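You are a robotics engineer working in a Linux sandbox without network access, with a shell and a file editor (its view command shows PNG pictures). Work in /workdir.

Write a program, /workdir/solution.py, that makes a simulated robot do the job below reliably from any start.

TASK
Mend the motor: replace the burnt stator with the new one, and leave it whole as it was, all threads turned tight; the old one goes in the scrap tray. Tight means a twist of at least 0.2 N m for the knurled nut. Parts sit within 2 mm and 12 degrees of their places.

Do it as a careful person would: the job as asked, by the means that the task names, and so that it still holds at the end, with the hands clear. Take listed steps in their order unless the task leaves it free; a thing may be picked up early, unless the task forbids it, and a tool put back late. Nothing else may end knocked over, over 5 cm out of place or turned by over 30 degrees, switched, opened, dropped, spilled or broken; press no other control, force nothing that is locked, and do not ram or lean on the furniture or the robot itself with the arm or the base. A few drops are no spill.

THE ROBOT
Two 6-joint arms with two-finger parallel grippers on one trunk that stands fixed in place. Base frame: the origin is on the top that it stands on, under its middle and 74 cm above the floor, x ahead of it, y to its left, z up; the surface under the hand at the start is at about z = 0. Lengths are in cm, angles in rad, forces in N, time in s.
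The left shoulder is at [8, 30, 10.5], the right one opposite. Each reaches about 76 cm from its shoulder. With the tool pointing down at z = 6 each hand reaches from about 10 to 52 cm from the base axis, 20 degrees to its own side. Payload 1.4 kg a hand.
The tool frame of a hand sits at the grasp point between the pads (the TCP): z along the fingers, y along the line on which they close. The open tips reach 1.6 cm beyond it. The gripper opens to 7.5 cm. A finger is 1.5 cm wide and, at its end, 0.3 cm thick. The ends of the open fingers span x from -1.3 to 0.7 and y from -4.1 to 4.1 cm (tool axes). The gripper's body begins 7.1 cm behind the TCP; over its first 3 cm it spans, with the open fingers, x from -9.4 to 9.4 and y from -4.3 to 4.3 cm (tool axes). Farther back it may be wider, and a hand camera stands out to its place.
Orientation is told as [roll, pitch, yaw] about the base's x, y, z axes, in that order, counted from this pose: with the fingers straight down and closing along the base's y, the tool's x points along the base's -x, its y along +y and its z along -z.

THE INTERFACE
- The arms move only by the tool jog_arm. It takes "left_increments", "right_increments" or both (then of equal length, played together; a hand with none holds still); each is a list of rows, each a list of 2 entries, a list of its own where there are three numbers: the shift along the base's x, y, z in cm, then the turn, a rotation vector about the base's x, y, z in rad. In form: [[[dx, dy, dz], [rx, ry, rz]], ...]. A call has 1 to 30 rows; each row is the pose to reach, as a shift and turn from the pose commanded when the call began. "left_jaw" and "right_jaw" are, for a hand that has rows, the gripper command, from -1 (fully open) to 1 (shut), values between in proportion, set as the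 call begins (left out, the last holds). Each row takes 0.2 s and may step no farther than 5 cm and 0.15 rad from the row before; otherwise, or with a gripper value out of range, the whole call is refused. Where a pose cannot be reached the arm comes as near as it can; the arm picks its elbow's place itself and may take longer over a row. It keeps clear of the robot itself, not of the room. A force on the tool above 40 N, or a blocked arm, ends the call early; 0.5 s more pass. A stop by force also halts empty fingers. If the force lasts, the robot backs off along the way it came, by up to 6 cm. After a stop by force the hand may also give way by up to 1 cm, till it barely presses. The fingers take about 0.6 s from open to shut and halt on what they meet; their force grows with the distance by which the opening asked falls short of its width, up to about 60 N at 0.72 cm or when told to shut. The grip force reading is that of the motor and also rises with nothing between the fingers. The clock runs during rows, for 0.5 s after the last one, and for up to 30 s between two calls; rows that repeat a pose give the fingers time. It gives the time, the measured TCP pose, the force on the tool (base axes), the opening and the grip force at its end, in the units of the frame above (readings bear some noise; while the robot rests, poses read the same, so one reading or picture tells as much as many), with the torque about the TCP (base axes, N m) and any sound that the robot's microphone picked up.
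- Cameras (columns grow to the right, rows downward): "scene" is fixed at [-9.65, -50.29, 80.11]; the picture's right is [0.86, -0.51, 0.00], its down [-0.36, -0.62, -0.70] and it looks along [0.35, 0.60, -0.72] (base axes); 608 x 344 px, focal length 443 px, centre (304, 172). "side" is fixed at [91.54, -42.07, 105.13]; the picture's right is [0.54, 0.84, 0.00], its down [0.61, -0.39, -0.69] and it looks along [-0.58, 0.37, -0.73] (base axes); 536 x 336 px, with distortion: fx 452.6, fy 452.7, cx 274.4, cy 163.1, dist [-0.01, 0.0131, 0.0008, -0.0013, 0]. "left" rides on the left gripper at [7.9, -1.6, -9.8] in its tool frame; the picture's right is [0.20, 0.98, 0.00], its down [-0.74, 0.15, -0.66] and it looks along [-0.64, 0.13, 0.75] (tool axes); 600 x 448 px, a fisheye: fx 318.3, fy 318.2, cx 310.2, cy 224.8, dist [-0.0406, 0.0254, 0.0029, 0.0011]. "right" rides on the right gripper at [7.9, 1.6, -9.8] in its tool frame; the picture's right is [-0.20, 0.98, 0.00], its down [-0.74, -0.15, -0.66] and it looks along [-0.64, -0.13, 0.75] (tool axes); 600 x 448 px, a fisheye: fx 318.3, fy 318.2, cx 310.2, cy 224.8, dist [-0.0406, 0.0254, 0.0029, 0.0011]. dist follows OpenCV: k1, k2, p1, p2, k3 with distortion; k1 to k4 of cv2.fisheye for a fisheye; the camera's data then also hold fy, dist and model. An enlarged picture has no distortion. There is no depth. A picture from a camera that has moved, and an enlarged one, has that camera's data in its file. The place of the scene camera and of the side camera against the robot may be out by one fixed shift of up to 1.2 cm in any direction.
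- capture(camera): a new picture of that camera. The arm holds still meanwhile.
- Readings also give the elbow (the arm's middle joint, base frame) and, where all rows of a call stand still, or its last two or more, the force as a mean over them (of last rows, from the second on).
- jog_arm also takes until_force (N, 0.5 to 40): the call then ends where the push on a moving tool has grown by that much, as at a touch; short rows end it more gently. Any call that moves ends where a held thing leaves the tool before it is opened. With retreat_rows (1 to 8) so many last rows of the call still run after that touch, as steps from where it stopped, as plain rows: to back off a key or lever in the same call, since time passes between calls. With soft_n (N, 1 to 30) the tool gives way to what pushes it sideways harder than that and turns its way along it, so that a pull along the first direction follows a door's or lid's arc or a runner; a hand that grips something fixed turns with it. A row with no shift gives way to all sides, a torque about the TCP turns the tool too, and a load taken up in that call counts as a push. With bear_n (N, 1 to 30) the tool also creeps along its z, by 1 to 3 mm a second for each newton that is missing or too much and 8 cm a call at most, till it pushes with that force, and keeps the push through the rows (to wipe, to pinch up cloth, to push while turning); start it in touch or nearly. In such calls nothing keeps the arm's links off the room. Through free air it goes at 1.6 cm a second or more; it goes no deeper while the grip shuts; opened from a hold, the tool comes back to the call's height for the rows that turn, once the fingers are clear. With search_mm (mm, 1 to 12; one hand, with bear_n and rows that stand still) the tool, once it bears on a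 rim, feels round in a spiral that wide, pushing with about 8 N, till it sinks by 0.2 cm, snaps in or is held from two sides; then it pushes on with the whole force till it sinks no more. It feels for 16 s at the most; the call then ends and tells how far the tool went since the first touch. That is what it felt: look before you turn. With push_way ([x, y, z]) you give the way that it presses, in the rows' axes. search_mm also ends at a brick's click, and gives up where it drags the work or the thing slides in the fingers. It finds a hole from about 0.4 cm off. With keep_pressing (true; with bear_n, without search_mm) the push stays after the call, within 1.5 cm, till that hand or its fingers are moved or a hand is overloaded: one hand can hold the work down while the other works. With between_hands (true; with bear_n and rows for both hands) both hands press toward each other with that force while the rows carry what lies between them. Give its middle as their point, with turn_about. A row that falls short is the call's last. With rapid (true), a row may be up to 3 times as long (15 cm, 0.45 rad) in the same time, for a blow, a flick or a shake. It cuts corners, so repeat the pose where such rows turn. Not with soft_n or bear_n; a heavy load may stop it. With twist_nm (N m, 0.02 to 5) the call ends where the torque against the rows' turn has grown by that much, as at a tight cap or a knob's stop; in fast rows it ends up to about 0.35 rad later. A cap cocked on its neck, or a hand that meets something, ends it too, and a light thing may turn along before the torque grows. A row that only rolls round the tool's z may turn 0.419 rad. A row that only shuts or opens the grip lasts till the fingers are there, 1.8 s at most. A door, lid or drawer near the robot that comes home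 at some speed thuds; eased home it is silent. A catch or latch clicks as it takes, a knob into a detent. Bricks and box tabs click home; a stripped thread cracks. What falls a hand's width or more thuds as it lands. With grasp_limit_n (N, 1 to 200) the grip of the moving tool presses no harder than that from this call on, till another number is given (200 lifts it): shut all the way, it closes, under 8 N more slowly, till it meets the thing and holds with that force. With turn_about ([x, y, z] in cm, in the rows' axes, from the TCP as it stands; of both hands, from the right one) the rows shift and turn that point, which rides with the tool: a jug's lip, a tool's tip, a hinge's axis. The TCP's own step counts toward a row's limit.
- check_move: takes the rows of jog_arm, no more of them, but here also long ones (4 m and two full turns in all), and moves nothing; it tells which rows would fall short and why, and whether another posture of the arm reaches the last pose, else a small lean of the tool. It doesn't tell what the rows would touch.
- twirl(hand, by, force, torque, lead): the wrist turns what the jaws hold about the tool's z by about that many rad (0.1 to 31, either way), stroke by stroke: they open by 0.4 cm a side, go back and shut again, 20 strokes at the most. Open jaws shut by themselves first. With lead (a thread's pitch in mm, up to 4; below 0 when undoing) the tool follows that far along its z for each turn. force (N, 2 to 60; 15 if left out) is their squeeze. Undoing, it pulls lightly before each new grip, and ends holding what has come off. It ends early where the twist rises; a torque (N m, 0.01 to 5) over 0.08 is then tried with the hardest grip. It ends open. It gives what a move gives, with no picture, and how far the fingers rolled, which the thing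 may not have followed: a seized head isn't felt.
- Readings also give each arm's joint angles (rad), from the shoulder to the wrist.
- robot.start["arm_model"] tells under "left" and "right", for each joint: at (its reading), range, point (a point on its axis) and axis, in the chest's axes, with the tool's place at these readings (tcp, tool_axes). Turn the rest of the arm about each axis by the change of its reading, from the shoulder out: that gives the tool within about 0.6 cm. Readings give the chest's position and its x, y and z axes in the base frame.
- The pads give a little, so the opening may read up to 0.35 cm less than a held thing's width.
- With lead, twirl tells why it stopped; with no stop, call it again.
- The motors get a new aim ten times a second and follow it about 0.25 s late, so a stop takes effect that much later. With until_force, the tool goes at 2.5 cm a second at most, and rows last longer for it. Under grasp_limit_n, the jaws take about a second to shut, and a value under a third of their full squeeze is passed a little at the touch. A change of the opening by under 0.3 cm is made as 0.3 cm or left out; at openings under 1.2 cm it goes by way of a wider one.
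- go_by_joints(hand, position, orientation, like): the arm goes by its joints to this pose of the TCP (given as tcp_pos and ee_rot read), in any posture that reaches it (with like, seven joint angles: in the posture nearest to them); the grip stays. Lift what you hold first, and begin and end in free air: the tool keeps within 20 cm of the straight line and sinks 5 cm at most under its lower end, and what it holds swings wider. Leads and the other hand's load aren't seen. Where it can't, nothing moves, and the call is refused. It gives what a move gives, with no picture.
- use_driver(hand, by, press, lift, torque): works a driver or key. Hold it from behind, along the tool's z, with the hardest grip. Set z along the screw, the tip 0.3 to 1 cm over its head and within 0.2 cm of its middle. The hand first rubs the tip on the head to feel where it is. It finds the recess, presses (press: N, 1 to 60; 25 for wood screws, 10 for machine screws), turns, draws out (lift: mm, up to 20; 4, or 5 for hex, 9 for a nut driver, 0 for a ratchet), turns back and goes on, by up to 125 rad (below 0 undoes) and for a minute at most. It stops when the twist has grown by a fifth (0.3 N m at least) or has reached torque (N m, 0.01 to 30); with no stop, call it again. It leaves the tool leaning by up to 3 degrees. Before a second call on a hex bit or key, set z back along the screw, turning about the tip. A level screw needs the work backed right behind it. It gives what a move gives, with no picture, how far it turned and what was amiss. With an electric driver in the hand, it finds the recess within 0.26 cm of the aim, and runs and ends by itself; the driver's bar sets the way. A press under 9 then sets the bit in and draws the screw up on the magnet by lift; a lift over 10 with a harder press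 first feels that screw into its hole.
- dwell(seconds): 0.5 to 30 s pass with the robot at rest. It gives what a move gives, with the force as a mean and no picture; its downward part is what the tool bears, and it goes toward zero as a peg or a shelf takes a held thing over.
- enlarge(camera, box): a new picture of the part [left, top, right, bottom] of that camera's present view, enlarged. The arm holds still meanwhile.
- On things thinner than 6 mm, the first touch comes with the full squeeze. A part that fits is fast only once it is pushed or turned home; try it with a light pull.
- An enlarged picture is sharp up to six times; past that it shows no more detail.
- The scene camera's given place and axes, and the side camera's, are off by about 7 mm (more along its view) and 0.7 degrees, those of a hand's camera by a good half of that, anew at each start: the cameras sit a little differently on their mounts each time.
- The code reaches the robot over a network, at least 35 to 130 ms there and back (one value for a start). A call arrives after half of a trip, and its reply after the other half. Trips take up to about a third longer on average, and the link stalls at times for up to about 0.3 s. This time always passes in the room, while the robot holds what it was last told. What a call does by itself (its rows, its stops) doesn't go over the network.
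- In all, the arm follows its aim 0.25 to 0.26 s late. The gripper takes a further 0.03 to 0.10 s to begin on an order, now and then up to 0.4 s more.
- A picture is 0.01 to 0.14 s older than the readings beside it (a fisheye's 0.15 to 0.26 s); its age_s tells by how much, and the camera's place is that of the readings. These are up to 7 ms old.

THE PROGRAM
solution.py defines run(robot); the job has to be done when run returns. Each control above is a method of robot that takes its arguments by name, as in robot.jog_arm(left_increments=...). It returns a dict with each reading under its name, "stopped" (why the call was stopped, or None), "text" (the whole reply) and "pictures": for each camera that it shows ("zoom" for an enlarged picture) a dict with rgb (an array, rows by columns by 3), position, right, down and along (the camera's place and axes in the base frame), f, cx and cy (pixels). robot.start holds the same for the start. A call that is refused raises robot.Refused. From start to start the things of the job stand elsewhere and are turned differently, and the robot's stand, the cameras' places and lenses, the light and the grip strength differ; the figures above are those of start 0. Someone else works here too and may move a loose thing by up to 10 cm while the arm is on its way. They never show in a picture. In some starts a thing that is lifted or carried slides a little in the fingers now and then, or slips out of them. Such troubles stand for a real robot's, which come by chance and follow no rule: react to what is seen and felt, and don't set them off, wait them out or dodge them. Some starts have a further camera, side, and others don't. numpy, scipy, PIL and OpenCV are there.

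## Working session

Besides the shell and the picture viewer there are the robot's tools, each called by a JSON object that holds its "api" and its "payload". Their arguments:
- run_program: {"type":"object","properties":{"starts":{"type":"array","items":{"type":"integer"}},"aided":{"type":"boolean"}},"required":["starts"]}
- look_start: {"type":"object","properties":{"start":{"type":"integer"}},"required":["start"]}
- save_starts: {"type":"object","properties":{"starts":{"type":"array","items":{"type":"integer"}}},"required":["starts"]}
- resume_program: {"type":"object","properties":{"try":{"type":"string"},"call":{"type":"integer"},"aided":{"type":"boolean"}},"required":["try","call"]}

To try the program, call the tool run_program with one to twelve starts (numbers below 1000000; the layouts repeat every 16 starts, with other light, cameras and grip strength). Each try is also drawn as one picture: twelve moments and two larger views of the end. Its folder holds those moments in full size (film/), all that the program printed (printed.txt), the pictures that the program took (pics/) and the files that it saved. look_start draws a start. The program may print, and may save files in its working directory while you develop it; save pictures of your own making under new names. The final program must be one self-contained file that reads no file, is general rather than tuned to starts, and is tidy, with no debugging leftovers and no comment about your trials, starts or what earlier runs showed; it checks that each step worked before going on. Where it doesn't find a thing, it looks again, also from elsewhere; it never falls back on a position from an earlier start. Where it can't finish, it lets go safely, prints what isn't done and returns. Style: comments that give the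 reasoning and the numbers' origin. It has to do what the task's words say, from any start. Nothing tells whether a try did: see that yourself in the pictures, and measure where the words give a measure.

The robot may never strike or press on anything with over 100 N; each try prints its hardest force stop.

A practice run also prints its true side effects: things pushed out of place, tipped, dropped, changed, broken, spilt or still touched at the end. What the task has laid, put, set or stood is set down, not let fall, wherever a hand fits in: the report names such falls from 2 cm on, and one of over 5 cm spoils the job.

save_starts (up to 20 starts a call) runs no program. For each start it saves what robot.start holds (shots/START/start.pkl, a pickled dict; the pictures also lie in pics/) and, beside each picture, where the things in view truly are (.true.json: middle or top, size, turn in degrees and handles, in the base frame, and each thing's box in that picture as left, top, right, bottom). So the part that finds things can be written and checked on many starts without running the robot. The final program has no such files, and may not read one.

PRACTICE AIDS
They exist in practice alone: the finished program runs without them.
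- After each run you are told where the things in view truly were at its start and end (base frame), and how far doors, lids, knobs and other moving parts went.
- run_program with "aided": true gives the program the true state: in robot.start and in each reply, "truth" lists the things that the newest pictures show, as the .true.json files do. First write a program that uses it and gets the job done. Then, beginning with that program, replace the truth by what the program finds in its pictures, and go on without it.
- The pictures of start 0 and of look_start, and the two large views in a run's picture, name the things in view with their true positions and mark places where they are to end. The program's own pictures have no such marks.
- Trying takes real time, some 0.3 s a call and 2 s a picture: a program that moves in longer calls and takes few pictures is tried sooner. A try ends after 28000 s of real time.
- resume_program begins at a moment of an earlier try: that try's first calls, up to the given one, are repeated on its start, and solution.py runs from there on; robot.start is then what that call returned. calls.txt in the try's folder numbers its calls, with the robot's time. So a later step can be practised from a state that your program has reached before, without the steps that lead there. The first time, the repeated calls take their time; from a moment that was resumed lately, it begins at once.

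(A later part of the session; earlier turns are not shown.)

```bash
cd /workdir; cat dev/src/25_models.py dev/src/27_bench.py
```

```text
# ---- What the things look like. All sizes (cm) were measured on enlarged pictures. ----

TIP = 10.0  # height of the shaft's tip
PLATE = np.array([5.5, 6.5, 1.2])  # half length, half width and height of the motor's plate
TRAY = np.array([6.5, 5.5, 2.2])  # the same of the scrap tray
FLOOR = 0.4  # height of the tray's floor
FINGER = 1.6  # the fingertips lie this far beyond the TCP


def plate_outline(eye):
    """The blue plate's four screws and those sides whose silhouette is their chamfer."""
    edges = [Edge(arc(0.425, 1.3, 12, centre=(4.6 * i, 5.6 * j)), "b", 1) for i in (-1, 1) for j in (-1, 1)]
    for k in range(4):
        n, half = spin(k * np.pi / 2)[:, 0], PLATE[k % 2]
        along = np.cross(UP, n) * (PLATE[1 - k % 2] - 0.5)
        out, z = max([(half - 0.15, 1.2), (half, 1.05), (half, 0.15)],
                     key=lambda corner: (corner[0] - eye @ n) / (eye[2] - corner[1]))
        if z > 1:
            edges.append(Edge(line(n * out - along + UP * z, n * out + along + UP * z, 24), "blue", -1))
    return [e.without(behind(e.X, eye, 3.0, 1.2, 8.4) | behind(e.X, eye, 1.5, 1.2, 10.6)) for e in edges]


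def motor_outline(eye):
    """The whole motor: the plate, the nut's far rim and the inner rim of the bell's top."""
    near = heading(eye)
    return plate_outline(eye) + [Edge(arc(1.36, 10.5, 16, near + np.pi, 1.4)),
                                 Edge(arc(2.18, 8.3, 16, near, 1.2), "light", 1)]


def finger_outline(opening, eye):
    """Outer edge and rounded end of both fingers, in the tool's frame."""
    edges = []
    for s in (-1, 1):
        a, b = (0.60, s * (opening / 2 + 0.562), 0.07), (0.585, s * (opening / 2 + 0.367), 1.22)
        edges.append(Edge(line(b, a) if s < 0 else line(a, b), "light", 1))
        centre = np.array([0.50, s * (opening / 2 + 0.176), 1.445])
        ray = unit(centre - eye)
        side = unit(np.array([0, 1.0, 0]) - ray * ray[1])
        tip = np.cross(side, ray)
        tip *= np.sign(tip[2])
        t = s * np.linspace(-0.2, 0.9, 8)[:, None]
        edges.append(Edge((centre + 0.16 * (np.cos(t) * tip + np.sin(t) * side), np.sin(t) * tip - np.cos(t) * side),
                          "light", 1))
    return edges


def finger_points(opening, side):
    """Points round one finger, in the tool's frame: a wedge that hangs from a long bar."""
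    backs = {0: -0.7, 1.2: -1.8, 2.5: -2.9, 4: -4.2, 5.5: -5.5, 6.5: -9.4, 8.5: -9.4}  # by height over the tip
    return np.array([(x, side * (opening / 2 + y), FINGER - h) for h, back in backs.items()
                     for x in np.linspace(0.8, back, 4) for y in (0, min(0.4 + 0.3 * h, 2.6))])


@lru_cache(None)
def hand_points(opening):
    """Points round both fingers and the gripper's body."""
    body = [(x, y, z) for x in np.linspace(-9.4, 9.4, 9) for y in np.linspace(-4.3, 4.3, 5) for z in (-7.1, -10.1)]
    return np.vstack([finger_points(opening, -1), finger_points(opening, 1), body])


class Part:
    """A round part. Its frame lies in the middle of its underside, z along the hole."""

    def __init__(self, name, radius, height, seat, grip, arcs, face, colour, gates=(TIP,)):
        self.name, self.radius, self.height = name, radius, height
        self.seat = seat  # height of its underside in the whole motor
        self.grip = grip  # height of the fingertips over its underside
        self.arcs = arcs  # edges: radius, height, middle (0 = towards the eye) and half span
        self.face = face  # inner and outer radius of its plainest ring, seen from above
        self.colour = colour  # a radius on its top, and a test for the tint there
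        self.gates = gates  # heights of its underside at which a hole has to find a peg
        self.place = None  # where it was last seen or left
        self.home = None  # where it belongs

    def body(self):
        """Points round both rims."""
        return np.vstack([arc(self.radius, z, 12)[0] for z in (0, self.height)])

    def outline(self, eye):
        near = heading(eye)
        return [Edge(arc(r, z, int(8 + 8 * half), near + mid, half)) for r, z, mid, half in self.arcs]

    def agreement(self, view, outline, T):
        """How well the picture bears out a pose. Glare and blur shift edges by 0.2 mm, so it is
        judged at 50 pixels per cm."""
        coarse = view.shrunk(50 * T.p[2] / view.f[0])
        return fit(coarse, outline, T, lambda P: T.to(P) / 0.02, (2,))[1] * self.coloured(view, T)

    def tint_at(self, view, T, radius):
        return np.median(tint(view.colours(T(arc(radius, self.height - 0.1)[0])[None]))[0], axis=0)

    def coloured(self, view, T):
        radius, test = self.colour
        return test(*self.tint_at(view, T, radius))

    def unhidden(self, outline, shaft):
        """An outline less what the shaft hides, whose tip is so far over the part's underside."""
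        if shaft < self.height:
            return outline
        return lambda eye: [e.without(behind(e.X, eye, 0.43, self.height, shaft)) for e in outline(eye)]

    def turn(self, view, T, shaft):
        """By how much it is turned against this pose; a plain ring does not show that."""
        return 0.0

    def find(self, view, guesses, spread, sigma, scales=(1.0,), shaft=0.0):
        """Pose in the camera's frame, and how well the outline agrees."""
        outline = self.unhidden(self.outline, shaft)
        T, _ = match(view, outline, guesses, spread, sigma, scales, fine=True)
        T = T @ Pose(spin(-(guesses[0].inv @ T).yaw))
        return T @ Pose(spin(self.turn(view, T, shaft))), self.agreement(view, outline, T)


class Bell(Part):
    """A can with six spokes. Its x axis points between two of them."""

    def __init__(self):
        arcs = [(2.855, 4.3, 0, 1.4), (2.855, 4.3, np.pi, 1.2), (2.18, 4.3, 0, 1.4), (2.18, 4.3, np.pi, 1.2),
                (2.905, 3.545, 0, 1.0), (2.905, 0.035, 0, 1.0), (1.2, 4.3, np.pi, 1.3), (0.75, 4.3, 0, np.pi)]
        # Its bearing meets the shaft's tip, and its can the stator, when its rim is at about 6.6.
        super().__init__("bell", 2.9, 4.3, 4.05, 0.7, arcs, (2.18, 2.87), (2.5, lambda red, blue: blue > 0.4),
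                         (TIP, 6.6))

    def turn(self, view, T, shaft):
        X = arc(1.7, 4.1, 180)[0]
        purple = view.colours(T(X[None]))[0] @ CHANNELS["blue"]
        return np.angle(-purple @ np.exp(6j * np.arctan2(X[:, 1], X[:, 0]))) / 6


class Stator(Part):
    """Twelve pole shoes round a steel hub. Its x axis points to the keyway and the white dot."""

    def __init__(self, name, test):
        # The bore first passes the shaft's tip, then the tube whose top is at 6.45.
        super().__init__(name, 2.4, 2.2, 4.3, 0.45, [], (0.8, 1.17), (1.65, test), (TIP, 6.45))

    def outline(self, eye):
        return [Edge(arc(1.17, 2.2, 40), "light", -1), Edge(arc(0.8, 2.2, 30), "light", 1)]

    def keyed_outline(self, eye):
        edges = [Edge(arc(1.17, 2.2, 40), "light", -1), Edge(arc(0.8, 2.2, 30, np.pi, 2.6), "light", 1),
                 Edge(arc(0.24, 2.19, 10, heading(eye) + np.pi, 1.8, (2.045, 0)), "light", -1)]
        for R in map(spin, np.arange(12) * np.pi / 6):
            if R[:, 0] @ unit(eye * [1, 1, 0]) > 0.5:
                edges += [Edge(line(R @ [2.33, -0.4, z], R @ [2.33, 0.4, z], 6)) for z in (0.245, 1.9)]
        return edges

    def coloured(self, view, T):
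        """The windings' tint is taken against the steel hub's, which cancels any colour cast."""
        radius, test = self.colour
        return test(*self.tint_at(view, T, radius) - self.tint_at(view, T, 1.0))

    def turn(self, view, T, shaft):
        """The key's side is where the dot is white all over and the hub, at the keyway, is dark.
        The shaft's tip is white too, so what lies behind it is left out."""
        X = np.array([arc(2.045, 2.19, 180, np.pi, centre=c)[0] for c in arc(0.14, 0, 6)[0]])
        dot = np.sort(view.colours(T(X)).min(2), axis=0)[:3].mean(0)
        if shaft > self.height:
            dot *= ~behind(X.mean(0), T.inv.p, 0.55, self.height, shaft + 0.2)
        keyway = view.colours(T(arc(0.93, 2.2, 180, np.pi)[0][None]))[0].mean(1)
        return ((dot - 0.5 * keyway).argmax() + 0.5) * np.pi / 90

    def find(self, view, guesses, spread, sigma, scales=(1.0,), shaft=0.0):
        first, _ = super().find(view, guesses, spread, sigma, scales, shaft)

        def prior(P):
            return np.r_[first.inv(P.p) / np.minimum(sigma[0], 0.3),
                         rotvec(first.R.T @ P.R) / [sigma[1], sigma[1], 0.1]]

        outline = self.unhidden(self.keyed_outline, shaft)
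        T, _ = fit(view, outline, first, prior, (6, 4, 3, 2, 2))
        return T, self.agreement(view, outline, T)


def ring(name, radius, height, seat, grip, hole, chamfer, test):
    """A plain ring; its outer edges are broken by 0.05."""
    arcs = [(radius - 0.05, height, 0, np.pi), (radius, height - 0.05, 0, 1.9), (radius, 0.04, 0, 1.1),
            (hole + chamfer, height, 0, np.pi), (hole, height - chamfer, 0, np.pi)]
    return Part(name, radius, height, seat, grip, arcs, (hole + chamfer / 2, radius - 0.03), (0.85, test))


def make_parts():
    nut = ring("nut", 1.4, 1.3, 9.2, 0.25, 0.44, 0.1, lambda red, blue: max(abs(red), abs(blue)) < 0.35)
    collar = ring("collar", 1.302, 0.9, 8.3, 0.35, 0.426, 0.082, lambda red, blue: red > 0.6)
    spacer = ring("spacer", 1.053, 1.0, 6.5, 0.38, 0.426, 0.082, lambda red, blue: red < 0.6 and blue < 0)
    # Burnt windings read up to 0.25 in red, bright copper from 0.54 on.
    burnt = Stator("burnt stator", lambda red, blue: red < 0.4)
    new = Stator("new stator", lambda red, blue: red >= 0.4)
    return nut, collar, Bell(), spacer, burnt, new


# ---- The table from above ----

CELL = 0.2
GRID = np.stack(np.meshgrid(np.arange(0, 66, CELL), np.arange(-50, 66, CELL), [0.0], indexing="ij"), -1)[:, :, 0]


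def overhead(view, z):
    """The picture as a map of the level z: what lies at that height shows in its true shape."""
    return view.colours(view.pose.inv(GRID + UP * z))


def offsets(radius):
    steps = np.arange(-int(radius / CELL), int(radius / CELL) + 1) * CELL
    return np.stack(np.meshgrid(steps, steps, indexing="ij"), -1)


def average(image, mask):
    return cv2.filter2D(image.astype(np.float32), -1, (mask / mask.sum()).astype(np.float32))


def peaks(score, least, gap):
    """Cells that score best within gap, best first."""
    size = 2 * int(gap / CELL) + 1
    cells = np.argwhere((score > least) & (score == cv2.dilate(score, np.ones((size, size)))))
    return sorted(map(tuple, cells), key=lambda cell: -score[cell])


def rectangles(mask, half, z):
    """Scores and poses of rectangles with these half sides that are set along the inside of their
    rim and clear just outside it."""
    scores, yaws = [], np.arange(18) * np.pi / 18
    for yaw in yaws:
        out = (np.abs(offsets(np.hypot(*half) + 3) @ spin(yaw)[:2, :2]) - half).max(-1)
        inner, outer = (out < 0) & (out > -2.5), (out > 0) & (out < 2)
        kernel = inner / inner.sum() - outer / outer.sum()
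        scores.append(cv2.filter2D(mask.astype(np.float32), -1, kernel.astype(np.float32)))
    best, way = np.max(scores, axis=0), np.argmax(scores, axis=0)
    return [(best[c], Pose(spin(yaws[way[c]]), GRID[c] + UP * z)) for c in peaks(best, 0.35, 6)]


def plates_in(view):
    red, blue = np.moveaxis(tint(overhead(view, PLATE[2])), -1, 0)
    return rectangles((blue > 0.15) & (red < 0), PLATE[:2], 0)


def trays_in(view):
    red, blue = np.moveaxis(tint(overhead(view, TRAY[2] - 0.5)), -1, 0)
    return rectangles((red > 0.5) & (blue > -0.25), TRAY[:2], 0)


def parts_in(view, part, z=0.0):
    """Scores and places of rings like the part's face, for a part that stands on the level z."""
    image = overhead(view, z + part.height)
    gx, gy = cv2.Sobel(image, -1, 0, 1, scale=1 / 8), cv2.Sobel(image, -1, 1, 0, scale=1 / 8)
    strength = (gx * gx + gy * gy).mean(2) + 15
    fields = (gx * gx - gy * gy).mean(2) / strength, (2 * gx * gy).mean(2) / strength
    xy = offsets(part.radius + 0.5)
    r, angle = np.linalg.norm(xy, axis=-1), np.arctan2(xy[..., 1], xy[..., 0])
    rims = []
    for radius in part.face:
        band = np.exp(-0.5 * ((r - radius) / 0.12) ** 2)
        rims.append(sum(cv2.filter2D(field, -1, (band * way / band.sum()).astype(np.float32))
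                        for field, way in zip(fields, (np.cos(2 * angle), np.sin(2 * angle)))))
    score = np.minimum(*rims)
    found = [(score[c], Pose(None, GRID[c] + UP * z)) for c in peaks(score, 0.3, 2)]
    return [(s, place) for s, place in found if part.coloured(view, view.pose.inv @ place)]


def table_marks(view):
    """Cells that show the table's own colour, cells that show something light without it, and
    cells that show another colour. The table is what fills most of the camera's near view."""
    image = cv2.medianBlur(overhead(view, 0), 5)
    light, hue = image.mean(2), tint(image)
    near = (light > 45) & (apart(GRID, view.pose.p) < 28)
    table = np.median(hue[near], axis=0)
    share = hue @ table / (table @ table)  # 1 on the table; 0 on grey, and where it glares
    aside = np.linalg.norm(hue - share[..., None] * table, axis=-1)
    plain = (aside < 0.13) & (light > 25)
    white = plain & (share < 0.3) & (light > 1.25 * np.median(light[near]))
    return plain & (share > 0.35), white, (share < -0.8) | (aside > 0.3)


def distances(mask):
    """How far (cm) each cell is from the nearest one of the mask."""
    return cv2.distanceTransform((~mask).astype(np.uint8), cv2.DIST_L2, 5) * CELL


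def lookup(chart, X):
    cell = np.clip(np.rint((X - GRID[0, 0])[..., :2] / CELL).astype(int), 0, np.array(chart.shape) - 1)
    return chart[cell[..., 0], cell[..., 1]]


class Bench:
    """What is known to stand on the table, and where it is bare."""

    def __init__(self, parts, bases):
        self.parts, self.bases = parts, bases
        self.motor = self.tray = None
        self.bare = np.zeros(GRID.shape[:2], bool)
        self.white = self.bare.copy()

    def add(self, view):
        bare, white, _ = table_marks(view)
        self.bare |= bare
        self.white |= white
        # Specks on the table are under 1.5 cm wide.
        covered = cv2.morphologyEx((~self.bare).astype(np.uint8), cv2.MORPH_OPEN, np.ones((7, 7))) > 0
        self.free = distances(covered)
        # The leaflet is the largest white patch where no picture shows the table.
        _, labels, stats, _ = cv2.connectedComponentsWithStats((self.white & ~self.bare).astype(np.uint8))
        leaflet = np.zeros(labels.shape, np.uint8)
        if len(stats) > 1:
            patch = labels == stats[1:, cv2.CC_STAT_AREA].argmax() + 1
            cv2.fillConvexPoly(leaflet, cv2.convexHull(cv2.findNonZero(patch.astype(np.uint8))), 1)
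        leaflet = (leaflet > 0) & covered
        self.from_leaflet = distances(leaflet) - distances(~leaflet)

    def on_motor(self, place):
        return apart(place.p, self.motor.p) < 0.8

    def level(self, p):
        """The height of what a part would stand on: the plate, the tray's floor or the table."""
        for place, size, z in (self.motor, PLATE, PLATE[2]), (self.tray, TRAY, FLOOR):
            if place and (np.abs(place.inv(p)[:2]) < size[:2]).all():
                return z
        return 0.0

    def could_stand(self, place):
        """Whether a place is on what lies there, off the leaflet and not another part's."""
        return (abs(self.level(place.p) - place.p[2]) < 0.6 and lookup(self.from_leaflet, place.p) > 0
                and apart(place.p, self.motor.p) > 3.3
                and all(apart(place.p, part.place.p) > part.radius + 0.5 for part in self.parts if part.place))

    def clearance(self, pose, opening, but=None, hold=None):
        """Room (cm) between a hand and everything except one part, which it may be holding."""
        X = pose(hand_points(round(opening, 1)))
        if hold:
            X = np.vstack([X, (pose @ hold)(but.body())])
        # Upright cylinders: the robot's pole, and its shoulders as wide as the arm keeps off them.
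        posts = [((0, 0), 5, 99)] + [(base, 8, 16) for base in self.bases]
        straddling = apart(pose(UP * FINGER), self.motor.p) < 1.5
        posts += [(part.place.p, max(part.radius, 1.3), part.place.p[2] + part.height) for part in self.parts
                  if part is not but and part.place and not (straddling and self.on_motor(part.place))]
        if not straddling:
            # Flange and shaft; the shaft is taken as thick enough not to pass between the hand's points.
            posts += [(self.motor.p, 2.9, 3.9), (self.motor.p, 1.3, TIP)]
        room = [np.maximum(apart(X, p) - r, X[:, 2] - top).min() for p, r, top in posts]
        # The leaflet leans back by about 20 degrees.
        room.append((lookup(self.from_leaflet, X) + 0.3 * X[:, 2]).min())
        for place, size in (self.motor, PLATE), (self.tray, TRAY):
            if place:
                out = (np.abs(place.inv(X)[:, :2]) - size[:2]).max(1)
                # Only the rim is in the way of a hand that reaches into the tray or onto the plate.
                room.append(np.maximum(np.maximum(out, -out - 0.3), X[:, 2] - size[2]).min())
        return min(room)

    def spots(self, part):
        """Places on a 2 cm grid with bare table for a part and the fingers round it."""
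        X = GRID[::10, ::10].reshape(-1, 3)
        good = (lookup(self.free, X) > part.radius + 2.5) & (apart(X, self.motor.p) > 12)
        for other in self.parts:
            if other is not part and other.place:
                good &= apart(X, other.place.p) > part.radius + other.radius + 4
        if self.tray:
            good &= (np.abs(self.tray.inv(X)[:, :2]) - TRAY[:2]).max(1) > part.radius + 2.5
        return X[good]

    def cover(self, centre, radius):
        """Take note that something stands there."""
        self.free = np.minimum(self.free, np.maximum(apart(GRID, centre) - radius, 0))
```

```bash
cd /workdir; cat dev/src/30_hand.py dev/src/40_look.py
```

```text
# ---- The arms ----

# All grips lean outward by 10 degrees or more: straight down, the arm is stretched over the motor.
PITCHES = (0.17, 0.33, 0.5)
TRAVEL = 12.4  # height of the fingertips on their way: 2.4 cm over the shaft, and within reach
WIDE = 7.5


class Trouble(Exception):
    """A step cannot be done."""


class Slipped(Trouble):
    """A part has left the fingers."""


def stance(tips, yaw, pitch=PITCHES[0]):
    """The tool's pose with its fingertips at a point."""
    R = spin(yaw) @ rot([0, -pitch, 0]) @ DOWN
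    return Pose(R, tips - R[:, 2] * FINGER)


def at_height(pose, z):
    return pose.raised(z - pose(UP * FINGER)[2])


class Hand:
    """One arm. Poses given to it and read from it are true ones: the difference to the motors'
    readings is learnt from pictures of the motor's plate."""

    def __init__(self, robot, side):
        self.robot, self.side = robot, side
        model, chest = robot.start["arm_model"][side], np.array(robot.start["chest position"])
        real = [i for i, axis in enumerate(model["axis"]) if any(axis)]
        self.points, self.axes = np.array(model["point"])[real] + chest, unit(np.array(model["axis"])[real])
        self.at, self.limits = np.array(model["at"])[real], np.array(model["range"])[real]
        self.home = Pose(np.array(model["tool_axes"]).T, model["tcp"] + chest)
        self.base = self.points[0] * [1, 1, 0]
        self.take(robot.start)
        self.lens = View(robot.start["pictures"][side])
        self.mount = self.told = self.lens.pose.inv @ self.read  # the tool in the camera's frame
        # Shift and turn from the read pose to the true one. Gravity bends the arm in its own
        # plane, so in axes that swing with that plane they stay the same within 2 mm and 0.5 deg.
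        self.error = np.zeros(6)
        self.lag = np.zeros(3)  # how far the command has run ahead of the reading since the start
        self.part = self.grip = self.hold = None  # what it holds, how, and that part's pose in the tool's frame
        # The lens also tells where a part would show whole: clear of the open fingers and of the edge.
        self.lens.clear[:] = 1
        for finger in (-1, 1):
            self.lens.black_out(self.told(finger_points(WIDE, finger)))
        self.lens.clear = cv2.erode(self.lens.clear, np.ones((45, 45)), borderValue=0)

    def take(self, reply):
        self.reply = reply
        self.read = Pose(Rotation.from_euler("xyz", reply[self.side + "_ee_rot"]).as_matrix() @ DOWN,
                         reply[self.side + "_tcp_pos"])
        self.opening = reply[self.side + "_opening"]

    def bearing(self, p):
        return heading(p - self.base)

    def polar(self, bearing, radius, z):
        return self.base + spin(bearing) @ [radius, 0, z]

    def plane(self, p):
        return np.kron(np.eye(2), spin(self.bearing(p)))

    def true(self, read):
        return read.moved(self.plane(read.p) @ self.error)

    @property
    def pose(self):
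        return self.true(self.read)

    def as_read(self, pose):
        return pose.moved(-self.plane(pose.p) @ self.error)

    def learn(self, view, camera):
        """Take note that the camera truly had this pose when it took the picture."""
        self.error = self.plane(view.read.p).T @ view.read.to(camera @ self.mount)
        view.pose = camera

    def kinematics(self, q):
        """Tool pose and Jacobian at joint angles q."""
        chain, points, axes = Pose(), [], []
        for point, axis, turn in zip(self.points, self.axes, q - self.at):
            points.append(chain(point))
            axes.append(chain.R @ axis)
            R = rot(axis * turn)
            chain = chain @ Pose(R, point - R @ point)
        tool = chain @ self.home
        return tool, np.vstack([np.cross(axes, tool.p - points).T, np.transpose(axes)])

    @lru_cache(None)
    def slack(self, radius, z, turn, pitch):
        """How far (rad) the joints stay from their ends, and the elbow from stretching, with the
        fingertips this far out and the tool turned by so much from there. Below 0: out of reach."""
        goal, q = self.as_read(stance(self.polar(0, radius, z), turn, pitch)), self.at.copy()
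        scale = np.array([1, 1, 1, 20, 20, 20.0])
        for _ in range(30):
            tool, J = self.kinematics(q)
            miss, J = tool.to(goal) * scale, J * scale[:, None]
            if np.linalg.norm(miss) < 0.02:
                return min((q - self.limits[:, 0]).min(), (self.limits[:, 1] - q).min(), q[2] - 0.45)
            step = np.linalg.solve(J.T @ J + 0.5 * np.eye(6), J.T @ miss)
            q = q + step * min(1, 0.5 / np.abs(step).max())
        return -1.0

    def jog(self, rows, opening=None, **options):
        """Play rows of shift and turn; tells why they were stopped, if they were."""
        if opening is not None:
            options[self.side + "_jaw"] = float(np.clip(1 - 2 * opening / WIDE, -1, 1))
        options[self.side + "_increments"] = [[list(map(float, row[:3])), list(map(float, row[3:]))] for row in rows]
        before = self.read.p
        self.take(self.robot.jog_arm(**options))
        if not self.reply["stopped"]:
            self.lag = self.lag + rows[-1][:3] - (self.read.p - before)
        jog_note(self, rows, options)  #D
        if self.part and self.opening < 2 * self.part.radius - 0.9:
            part, part.place = self.part, (self.pose @ self.hold).upright()
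            self.part = self.hold = None
            raise Slipped(part.name + " slipped out of the fingers")
        return self.reply["stopped"]

    def shift(self, d, step=0.5):
        n = int(np.linalg.norm(d) / step) + 1
        return self.jog([np.r_[d, 0, 0, 0] * (i + 1) / n for i in range(n)])

    def follow(self, poses, start=None, step=3.0, turn=0.14, **options):
        """Pass through true poses. Rows count from the last command, so whatever the arm lags
        behind that is carried along, unless start says where the last command was aimed."""
        path = [self.as_read(start) if start else self.read]
        for goal in map(self.as_read, poses):
            first, d = path[-1], path[-1].to(goal)
            n = int(max(np.linalg.norm(d[:3]) / step, np.linalg.norm(d[3:]) / turn)) + 1
            path += [first.moved(d * (i + 1) / n) for i in range(n)]
        for i in range(0, len(path) - 1, 30):
            if self.jog([path[i].to(p) for p in path[i + 1:i + 31]], **options):
                break
        return self.reply["stopped"]

    def settle(self, goal, within, tries=4):
        """Joint friction leaves the tool up to 3 mm short, so the rest is asked for again."""
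        for _ in range(tries):
            miss = self.pose.to(goal)
            if np.linalg.norm(miss[:3]) < within and np.linalg.norm(miss[3:]) < within / 8:
                break
            self.follow([goal], step=1.5)
        return np.linalg.norm(goal.p - self.pose.p)

    def shut(self, part, force):
        """Close the fingers; tells whether they hold something as wide as the part."""
        self.jog([np.zeros(6)] * 2, 0, grasp_limit_n=force)
        return -0.45 < self.opening - 2 * part.radius < 0.25  # the pads give by up to 0.35

    def open(self, width, lift=0.0):
        """The arm trails by 0.25 s, so the fingers have let go before a lift sets in."""
        self.part = self.hold = None
        self.jog([np.zeros(6), np.r_[UP * lift, 0, 0, 0]], min(width, WIDE))

    def twist(self):
        """The torque about the vertical, at rest."""
        self.take(self.robot.dwell(seconds=0.5))
        return self.reply[self.side + "_wrist_torque"][2]

    def picture(self, about=None, radius=0.0):
        """A picture of the hand's camera, enlarged round a ball if one is given."""
        camera = self.pose @ self.mount.inv
        if about is None:
            view = View(self.robot.capture(camera=self.side)["pictures"][self.side])
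        else:
            centre = camera.inv(about)
            half = np.clip(self.lens.f[0] * radius / np.linalg.norm(centre), 45, 200)
            u, v = np.clip(self.lens.pix(centre), half, np.array([self.lens.w, self.lens.h]) - half)
            box = [int(u - half), int(v - half), int(u + half), int(v + half)]
            view = View(self.robot.enlarge(camera=self.side, box=box)["pictures"]["zoom"])
        # The picture tells the camera's place by the joints as they are now; they creep a little.
        view.read = view.pose @ self.told
        self.read, self.lag = view.read, self.lag - (view.read.p - self.read.p)
        view.pose = self.pose @ self.mount.inv
        if about is None:
            for side in (-1, 1):
                view.black_out(self.mount(finger_points(self.opening, side)))
            if self.part:
                view.black_out((self.mount @ self.hold)(self.part.body()))
        return view

    def calibrate(self):
        """Find the fingers in the picture: the camera sits up to 9 mm from where it is said to."""
        view = self.picture(self.pose(UP * 0.8), 5.2)
        mount, agreement = match(view, lambda eye: finger_outline(self.opening, eye), [self.told], 1.3,
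                                 (0.5, 0.006, 0.006), np.arange(0.91, 1.095, 0.01))
        note("mount", self.side, mount.inv.p - self.told.inv.p, agreement)  #D
        if agreement > 0.8:
            self.mount = mount
        return agreement > 0.8


# ---- Getting about, and finding things ----

class Station:
    """Two hands at a bench: moves them clear of everything and finds things with their cameras."""

    def __init__(self, robot):
        self.left, self.right = self.hands = Hand(robot, "left"), Hand(robot, "right")
        self.nut, self.collar, self.bell, self.spacer, self.burnt, self.new = parts = make_parts()
        self.bench = Bench(parts, [hand.base for hand in self.hands])
        self.busy = None  # only one hand at a time leaves its first lookout

    def lookout(self, hand, index, turn=0.0, radius=22):
        """High poses round the arm's base, from its own side (0) to the middle of the table (3)."""
        bearing = (0.7 - 0.55 * index) * (1 if hand is self.left else -1)
        return stance(hand.polar(bearing, radius, 19.8 - 0.2 * radius), bearing + turn, 0.1 + 0.01 * (radius - 22))

    def rest(self):
        if self.busy:
            self.travel(self.busy, self.lookout(self.busy, 0))
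        self.busy = None

    def height(self, hand, pose):
        """The fingertips' height for passing there. An empty hand stays above the shaft; a part is
        carried as low as is clear, just over the tray's rim or the bell, so that it cannot fall far."""
        part = hand.part
        if not part:
            return TRAVEL
        hang = pose(UP * FINGER)[2] - (pose @ hand.hold)(part.body())[:, 2].min()
        spare = max(1.2, 0.55 * part.height)  # it may slide in the fingers by half of its height
        if apart(pose(UP * FINGER), self.bench.motor.p) > 2:
            for z in hang + 3.7, hang + 5.8:
                if self.bench.clearance(at_height(pose, z), hand.opening, part, hand.hold) > spare:
                    return z
        return max(TRAVEL, TIP + hang + spare)

    def rise(self, hand):
        """Straight up to the travelling height; slowly, as a held part may be on the shaft."""
        top = at_height(hand.pose, self.height(hand, hand.pose))
        for _ in range(8):
            if hand.pose.p[2] > top.p[2] - 0.35:
                return
            hand.follow([top], step=0.6 if hand.part else 1.5)
        if hand.pose.p[2] < top.p[2] - 1:
            raise Trouble("the %s hand does not come up" % hand.side)

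    def route(self, hand, goal):
        """Poses a row apart that swing round the arm's base to the goal."""
        def polar(pose):
            tips = pose(UP * FINGER)
            return np.r_[hand.bearing(tips), apart(tips, hand.base), max(tips[2], TRAVEL),
                         wrap(pose.yaw - hand.bearing(tips)), rotvec(spin(-pose.yaw) @ pose.R @ DOWN)]

        def posed(v):
            R = spin(v[0] + v[3]) @ rot(v[4:]) @ DOWN
            return Pose(R, hand.polar(*v[:3]) - R[:, 2] * FINGER)

        a, b = polar(hand.pose), polar(goal)
        # The leaflet is all that stands this high: the arm draws in as far as it takes to pass it.
        for radius in (99, 34, 30, 26, 22):
            corners = [a] + [np.r_[v[0], min(v[1], radius), v[2:]] for v in (a, b)] + [b]
            path = [posed(a)]
            for u, v in zip(corners, corners[1:]):
                d = np.abs(v - u)
                rows = int(np.ceil(max(np.hypot(d[0] * max(u[1], v[1]), d[1]) / 2.8, d[2] / 2.8,
                                       (d[0] + d[3] + d[4:].sum()) / 0.13)))
                path += map(posed, np.linspace(u, v, rows + 1)[1:])
            if not self.bench.motor:
                break
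            room = [self.bench.clearance(pose, hand.opening, hand.part, hand.hold) for pose in path]
            if min(room) > min(1.5, room[0], room[-1]) - 0.2:
                break
        if not hand.part:
            return path
        # The arm follows a row or two late, so it is sent up that much early and down that much late.
        heights = [self.height(hand, pose) for pose in path]
        return [at_height(pose, max(heights[max(i - 2, 0):i + 3])) for i, pose in enumerate(path)]

    def travel(self, hand, goal, opening=None):
        """Rise, and go to above the goal."""
        if self.busy is not hand:
            self.rest()
        self.busy = hand
        self.rise(hand)
        path = self.route(hand, goal)
        # Two more rows at the end let the arm come to rest, as a picture is 0.2 s older than its readings.
        stopped = hand.follow(path + 2 * path[-1:], opening=opening)
        if stopped or hand.settle(path[-1], 0.5, 3) > 1.5:
            raise Trouble("the %s hand does not get to where it should: %s" % (hand.side, stopped))

    def looking_round(self, hands, near):
        """Take the hands from lookout to lookout. Each is the one that shows most of the table that
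        has not been seen well yet, above all near a point."""
        bench, X = self.bench, GRID[::15, ::15].reshape(-1, 3)
        X = X[(np.min([apart(X, hand.base) for hand in self.hands], axis=0) < 54) & (lookup(bench.from_leaflet, X) > 0)]
        doubt, posts = 0.02 + np.exp(-apart(X, near) / 7), []
        for hand, index, turn, radius in product(hands, range(4), (0, -1.125, 1.125), (22, 32)):
            pose = self.lookout(hand, index, turn, radius)
            if hand.slack(radius, 14, turn, PITCHES[0]) > 0.05 and bench.clearance(pose, WIDE) > 2:
                camera = pose @ hand.mount.inv
                shown = hand.lens.colours(camera.inv(X)[None])[0, :, 0]
                shown *= ~behind(bench.motor.inv(X), bench.motor.inv(camera.p), 3.5, 0, 9)
                # Parts show well up to 30 cm away, and hardly at 50.
                posts.append((hand, pose, shown * np.clip((50 - np.linalg.norm(X - camera.p, axis=1)) / 20, 0, 1)))
        for _ in range(min(len(posts), 16)):
            gains = [doubt @ shown * (1.3 if hand is self.busy else 1) for hand, _, shown in posts]
            hand, pose, shown = posts.pop(np.argmax(gains))
            self.travel(hand, pose, WIDE)
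            yield hand
            doubt *= 1 - 0.8 * shown

    def survey(self, hand, indices):
        views = []
        for index in indices:
            self.travel(hand, self.lookout(hand, index), WIDE)
            if hand.mount is hand.told:
                hand.calibrate()
            views.append(hand.picture())
        if hand.mount is hand.told:
            raise Trouble("the %s camera does not show its fingers" % hand.side)
        return views

    def chart(self, hand, views):
        for view in views:
            view.pose = hand.true(view.read) @ hand.mount.inv
            self.bench.add(view)

    def motor_in(self, views):
        """Place the motor where the left arm's readings have it, and learn that arm's error."""
        hand, sightings = self.left, []
        turns = [quarter + d for quarter in (0, np.pi / 2) for d in np.arange(-0.12, 0.121, 0.04)]
        for view in views:
            view.pose = view.read @ hand.mount.inv
            for score, place in [c for c in plates_in(view) if apart(c[1].p, hand.base) < 46][:2]:
                T, agreement = match(view, motor_outline, [view.pose.inv @ place @ Pose(spin(t)) for t in turns],
                                     2.0, (3, 0.15, 0.15), about_one(0.06, 0.03))
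                note("motor?", place.p, score, agreement)  #D
                if agreement > 0.65:
                    sightings.append((score + agreement, view, T))
        if not sightings:
            return False
        sightings.sort(key=lambda s: -s[0])
        first = sightings[0][1].pose @ sightings[0][2]
        # The plate looks the same turned by half; its x axis is taken to point away from the robot.
        away = first.yaw + np.pi * (np.cos(first.yaw - heading(first.p)) < 0)
        pairs = []
        for _, view, T in sightings:
            seen = view.pose @ T
            if apart(seen.p, first.p) < 5 and abs(np.sin(seen.yaw - away)) < 0.15:
                pairs.append((view, (T @ Pose(spin(np.pi * (np.cos(seen.yaw - away) < 0)))).inv @ hand.mount))
        # The readings' places (good to 0.25 cm) and yaws (0.04 rad) both tell how the plate is turned.
        read = np.array([view.read.p for view, _ in pairs]) @ [1, 1j, 0]
        seen = np.array([tool.p for _, tool in pairs]) @ [1, 1j, 0]
        yaw = np.angle(np.vdot(seen - seen.mean(), read - read.mean()) / 0.25 ** 2
                       + sum(np.exp(1j * (view.read.yaw - tool.yaw)) for view, tool in pairs) / 0.04 ** 2)
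        middle = read.mean() - np.exp(1j * yaw) * seen.mean()
        self.bench.motor = Pose(spin(yaw), [middle.real, middle.imag, 0])
        hand.learn(pairs[0][0], self.bench.motor @ pairs[0][1] @ hand.mount.inv)
        note("motor", self.bench.motor.p, np.degrees(yaw), hand.error[:3], np.degrees(hand.error[3:]))  #D
        return True

    def sight(self, hand, first=False):
        """Learn the arm's present error from the motor's plate; good to about 0.3 mm from above it."""
        motor = self.bench.motor
        view = hand.picture(motor(UP * 3), 15) if apart(hand.pose.p, motor.p) > 16 else hand.picture()
        searches = [(0.8, [0], [1], (0.5, 0.02, 0.02)),
                    (2.0, [-0.03, 0, 0.03], about_one(0.04, 0.02), (1, 0.04, 0.04))]
        if first:
            searches = [(6.0, np.arange(-0.12, 0.121, 0.04), about_one(0.1, 0.025), (3, 0.12, 0.12))]
        for spread, turns, scales, sigma in searches:
            T, agreement = match(view, motor_outline if first else plate_outline,
                                 [view.pose.inv @ motor @ Pose(spin(t)) for t in turns], spread, sigma, scales)
            before = hand.pose  #D
            if agreement > 0.65:
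                hand.learn(view, motor @ T.inv)
            note("  sight", agreement, before.to(hand.pose)[:3], np.degrees(before.to(hand.pose)[3:]))  #D
            if agreement > 0.65:
                return True
        return False

    def look(self, hand, part, spread):
        """Measure a part that stands within spread (cm) of its place; on the shaft, only its height is open."""
        place = part.place
        view = hand.picture(place(UP * part.height / 2), 1.4 * part.radius + spread + 0.3)
        if self.bench.on_motor(place):
            heights = np.arange(max(part.seat, place.p[2] - spread), max(part.seat, place.p[2]) + spread, 0.15)
            guesses = [view.pose.inv @ Pose(place.R, self.bench.motor(UP * z)) for z in heights]
            T, agreement = part.find(view, guesses, 0.3, (np.array([0.07, 0.07, 0.5]), 0.02, 0.2),
                                     shaft=TIP - place.p[2])
        else:
            guess = view.pose.inv @ place.raised(self.bench.level(place.p) - place.p[2])
            T, agreement = part.find(view, [guess], spread, (np.array([spread, spread, 0.4]), 0.02, 0.2),
                                     about_one(0.5 * spread / np.linalg.norm(guess.p), 0.02))
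        seen = view.pose @ T
        note("  look", part.name, agreement, seen.p, np.degrees([seen.yaw, seen.lean]), truth(part))  #D
        if agreement > 0.6 and seen.lean < 0.12:
            part.place = seen.upright()
            return True
        return False

    def spot(self, hand, part, last):
        """Search the hand's present view for a part; those nearest to its last place count a little more."""
        part.place, view = None, hand.picture()
        found = [(score - 0.005 * apart(place.p, last.p), place)
                 for z in (0, PLATE[2]) for score, place in parts_in(view, part, z)
                 if self.bench.could_stand(place) and np.linalg.norm(place.p - view.pose.p) < 50]
        for _, place in sorted(found, key=lambda c: -c[0])[:4]:
            part.place = Pose(last.R, place.p)
            if self.look(hand, part, 1.2):
                return True
            part.place = None
        return False

    def look_on_shaft(self, part, R):
        """Look from up to three sides whether a part is on the shaft, at its seat or above."""
        hand, motor = self.left, self.bench.motor
        for turn in (0, 0.7, -0.7):
            self.travel(hand, stance(motor.p, hand.bearing(motor.p) + turn), WIDE)
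            self.sight(hand)
            for z in np.arange(part.seat, TIP, 2.4):
                part.place = Pose(R, motor(UP * z))
                if self.look(hand, part, 1.3):
                    return True
        part.place = None
        return False

    def seek(self, part):
        """Find a part whose place is not known, or which is not there any more."""
        motor = self.bench.motor
        last, part.place = part.place or motor, None
        note("SEEK", part.name, last.p)  #D
        self.rise(self.busy)
        if self.spot(self.busy, part, last):
            return
        if last is not motor and apart(last.p, motor.p) < 2 and self.look_on_shaft(part, last.R):
            return
        if not any(self.spot(hand, part, last) for hand in self.looking_round(self.hands, last.p)):
            raise Trouble("the %s is not to be found" % part.name)

    def find_tray(self, hands, views=()):
        """Take the best view of the tray: of these, or of new ones until one shows all of it."""
        found = [candidate for view in views for candidate in trays_in(view)]
        lookouts = self.looking_round(hands, self.bench.tray.p if self.bench.tray else np.array([30, 0]))
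        for count in range(12):
            score, place = max(found, key=lambda c: c[0], default=(0, None))
            note("tray", score, place and place.p, truth("scrap tray"))  #D
            if score > max(0.8 - 0.05 * count, 0.55):
                self.bench.tray = place
                return
            found += trays_in(next(lookouts, self.busy).picture())
        raise Trouble("the scrap tray is not to be found")

    def get_bearings(self):
        """Find the motor, both arms' errors, the bare table, the new stator and the tray."""
        for hand in self.hands:
            # The hands begin beside the motor's top: first up, then back to the robot.
            hand.follow([hand.pose.moved(np.array([-1, 0, 3, 0, 0, 0])), self.lookout(hand, 0)], opening=WIDE)
        views = self.survey(self.left, range(4))
        if not self.motor_in(views):
            views += self.survey(self.left, (3.5, 2.5, 1.5, 0.5))
            if not self.motor_in(views):
                raise Trouble("the motor is not to be found")
        self.chart(self.left, views)
        motor = self.bench.motor
        for part in self.bench.parts:
            part.home = motor @ Pose(spin(np.pi), UP * part.seat)
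            part.place = None if part is self.new else part.home
        views = self.survey(self.right, range(4))
        for index in (3, 2, 3.5, 1):
            post = self.lookout(self.right, index)
            turn = np.clip(wrap(heading(motor.p - post.p) - post.yaw), -1.3, 1.3)
            self.travel(self.right, self.lookout(self.right, index, turn))
            if self.sight(self.right, first=True):
                break
        else:
            raise Trouble("the right hand does not see the motor")
        self.chart(self.right, views)
        self.find_tray(self.hands, views)
        self.seek(self.new)
```

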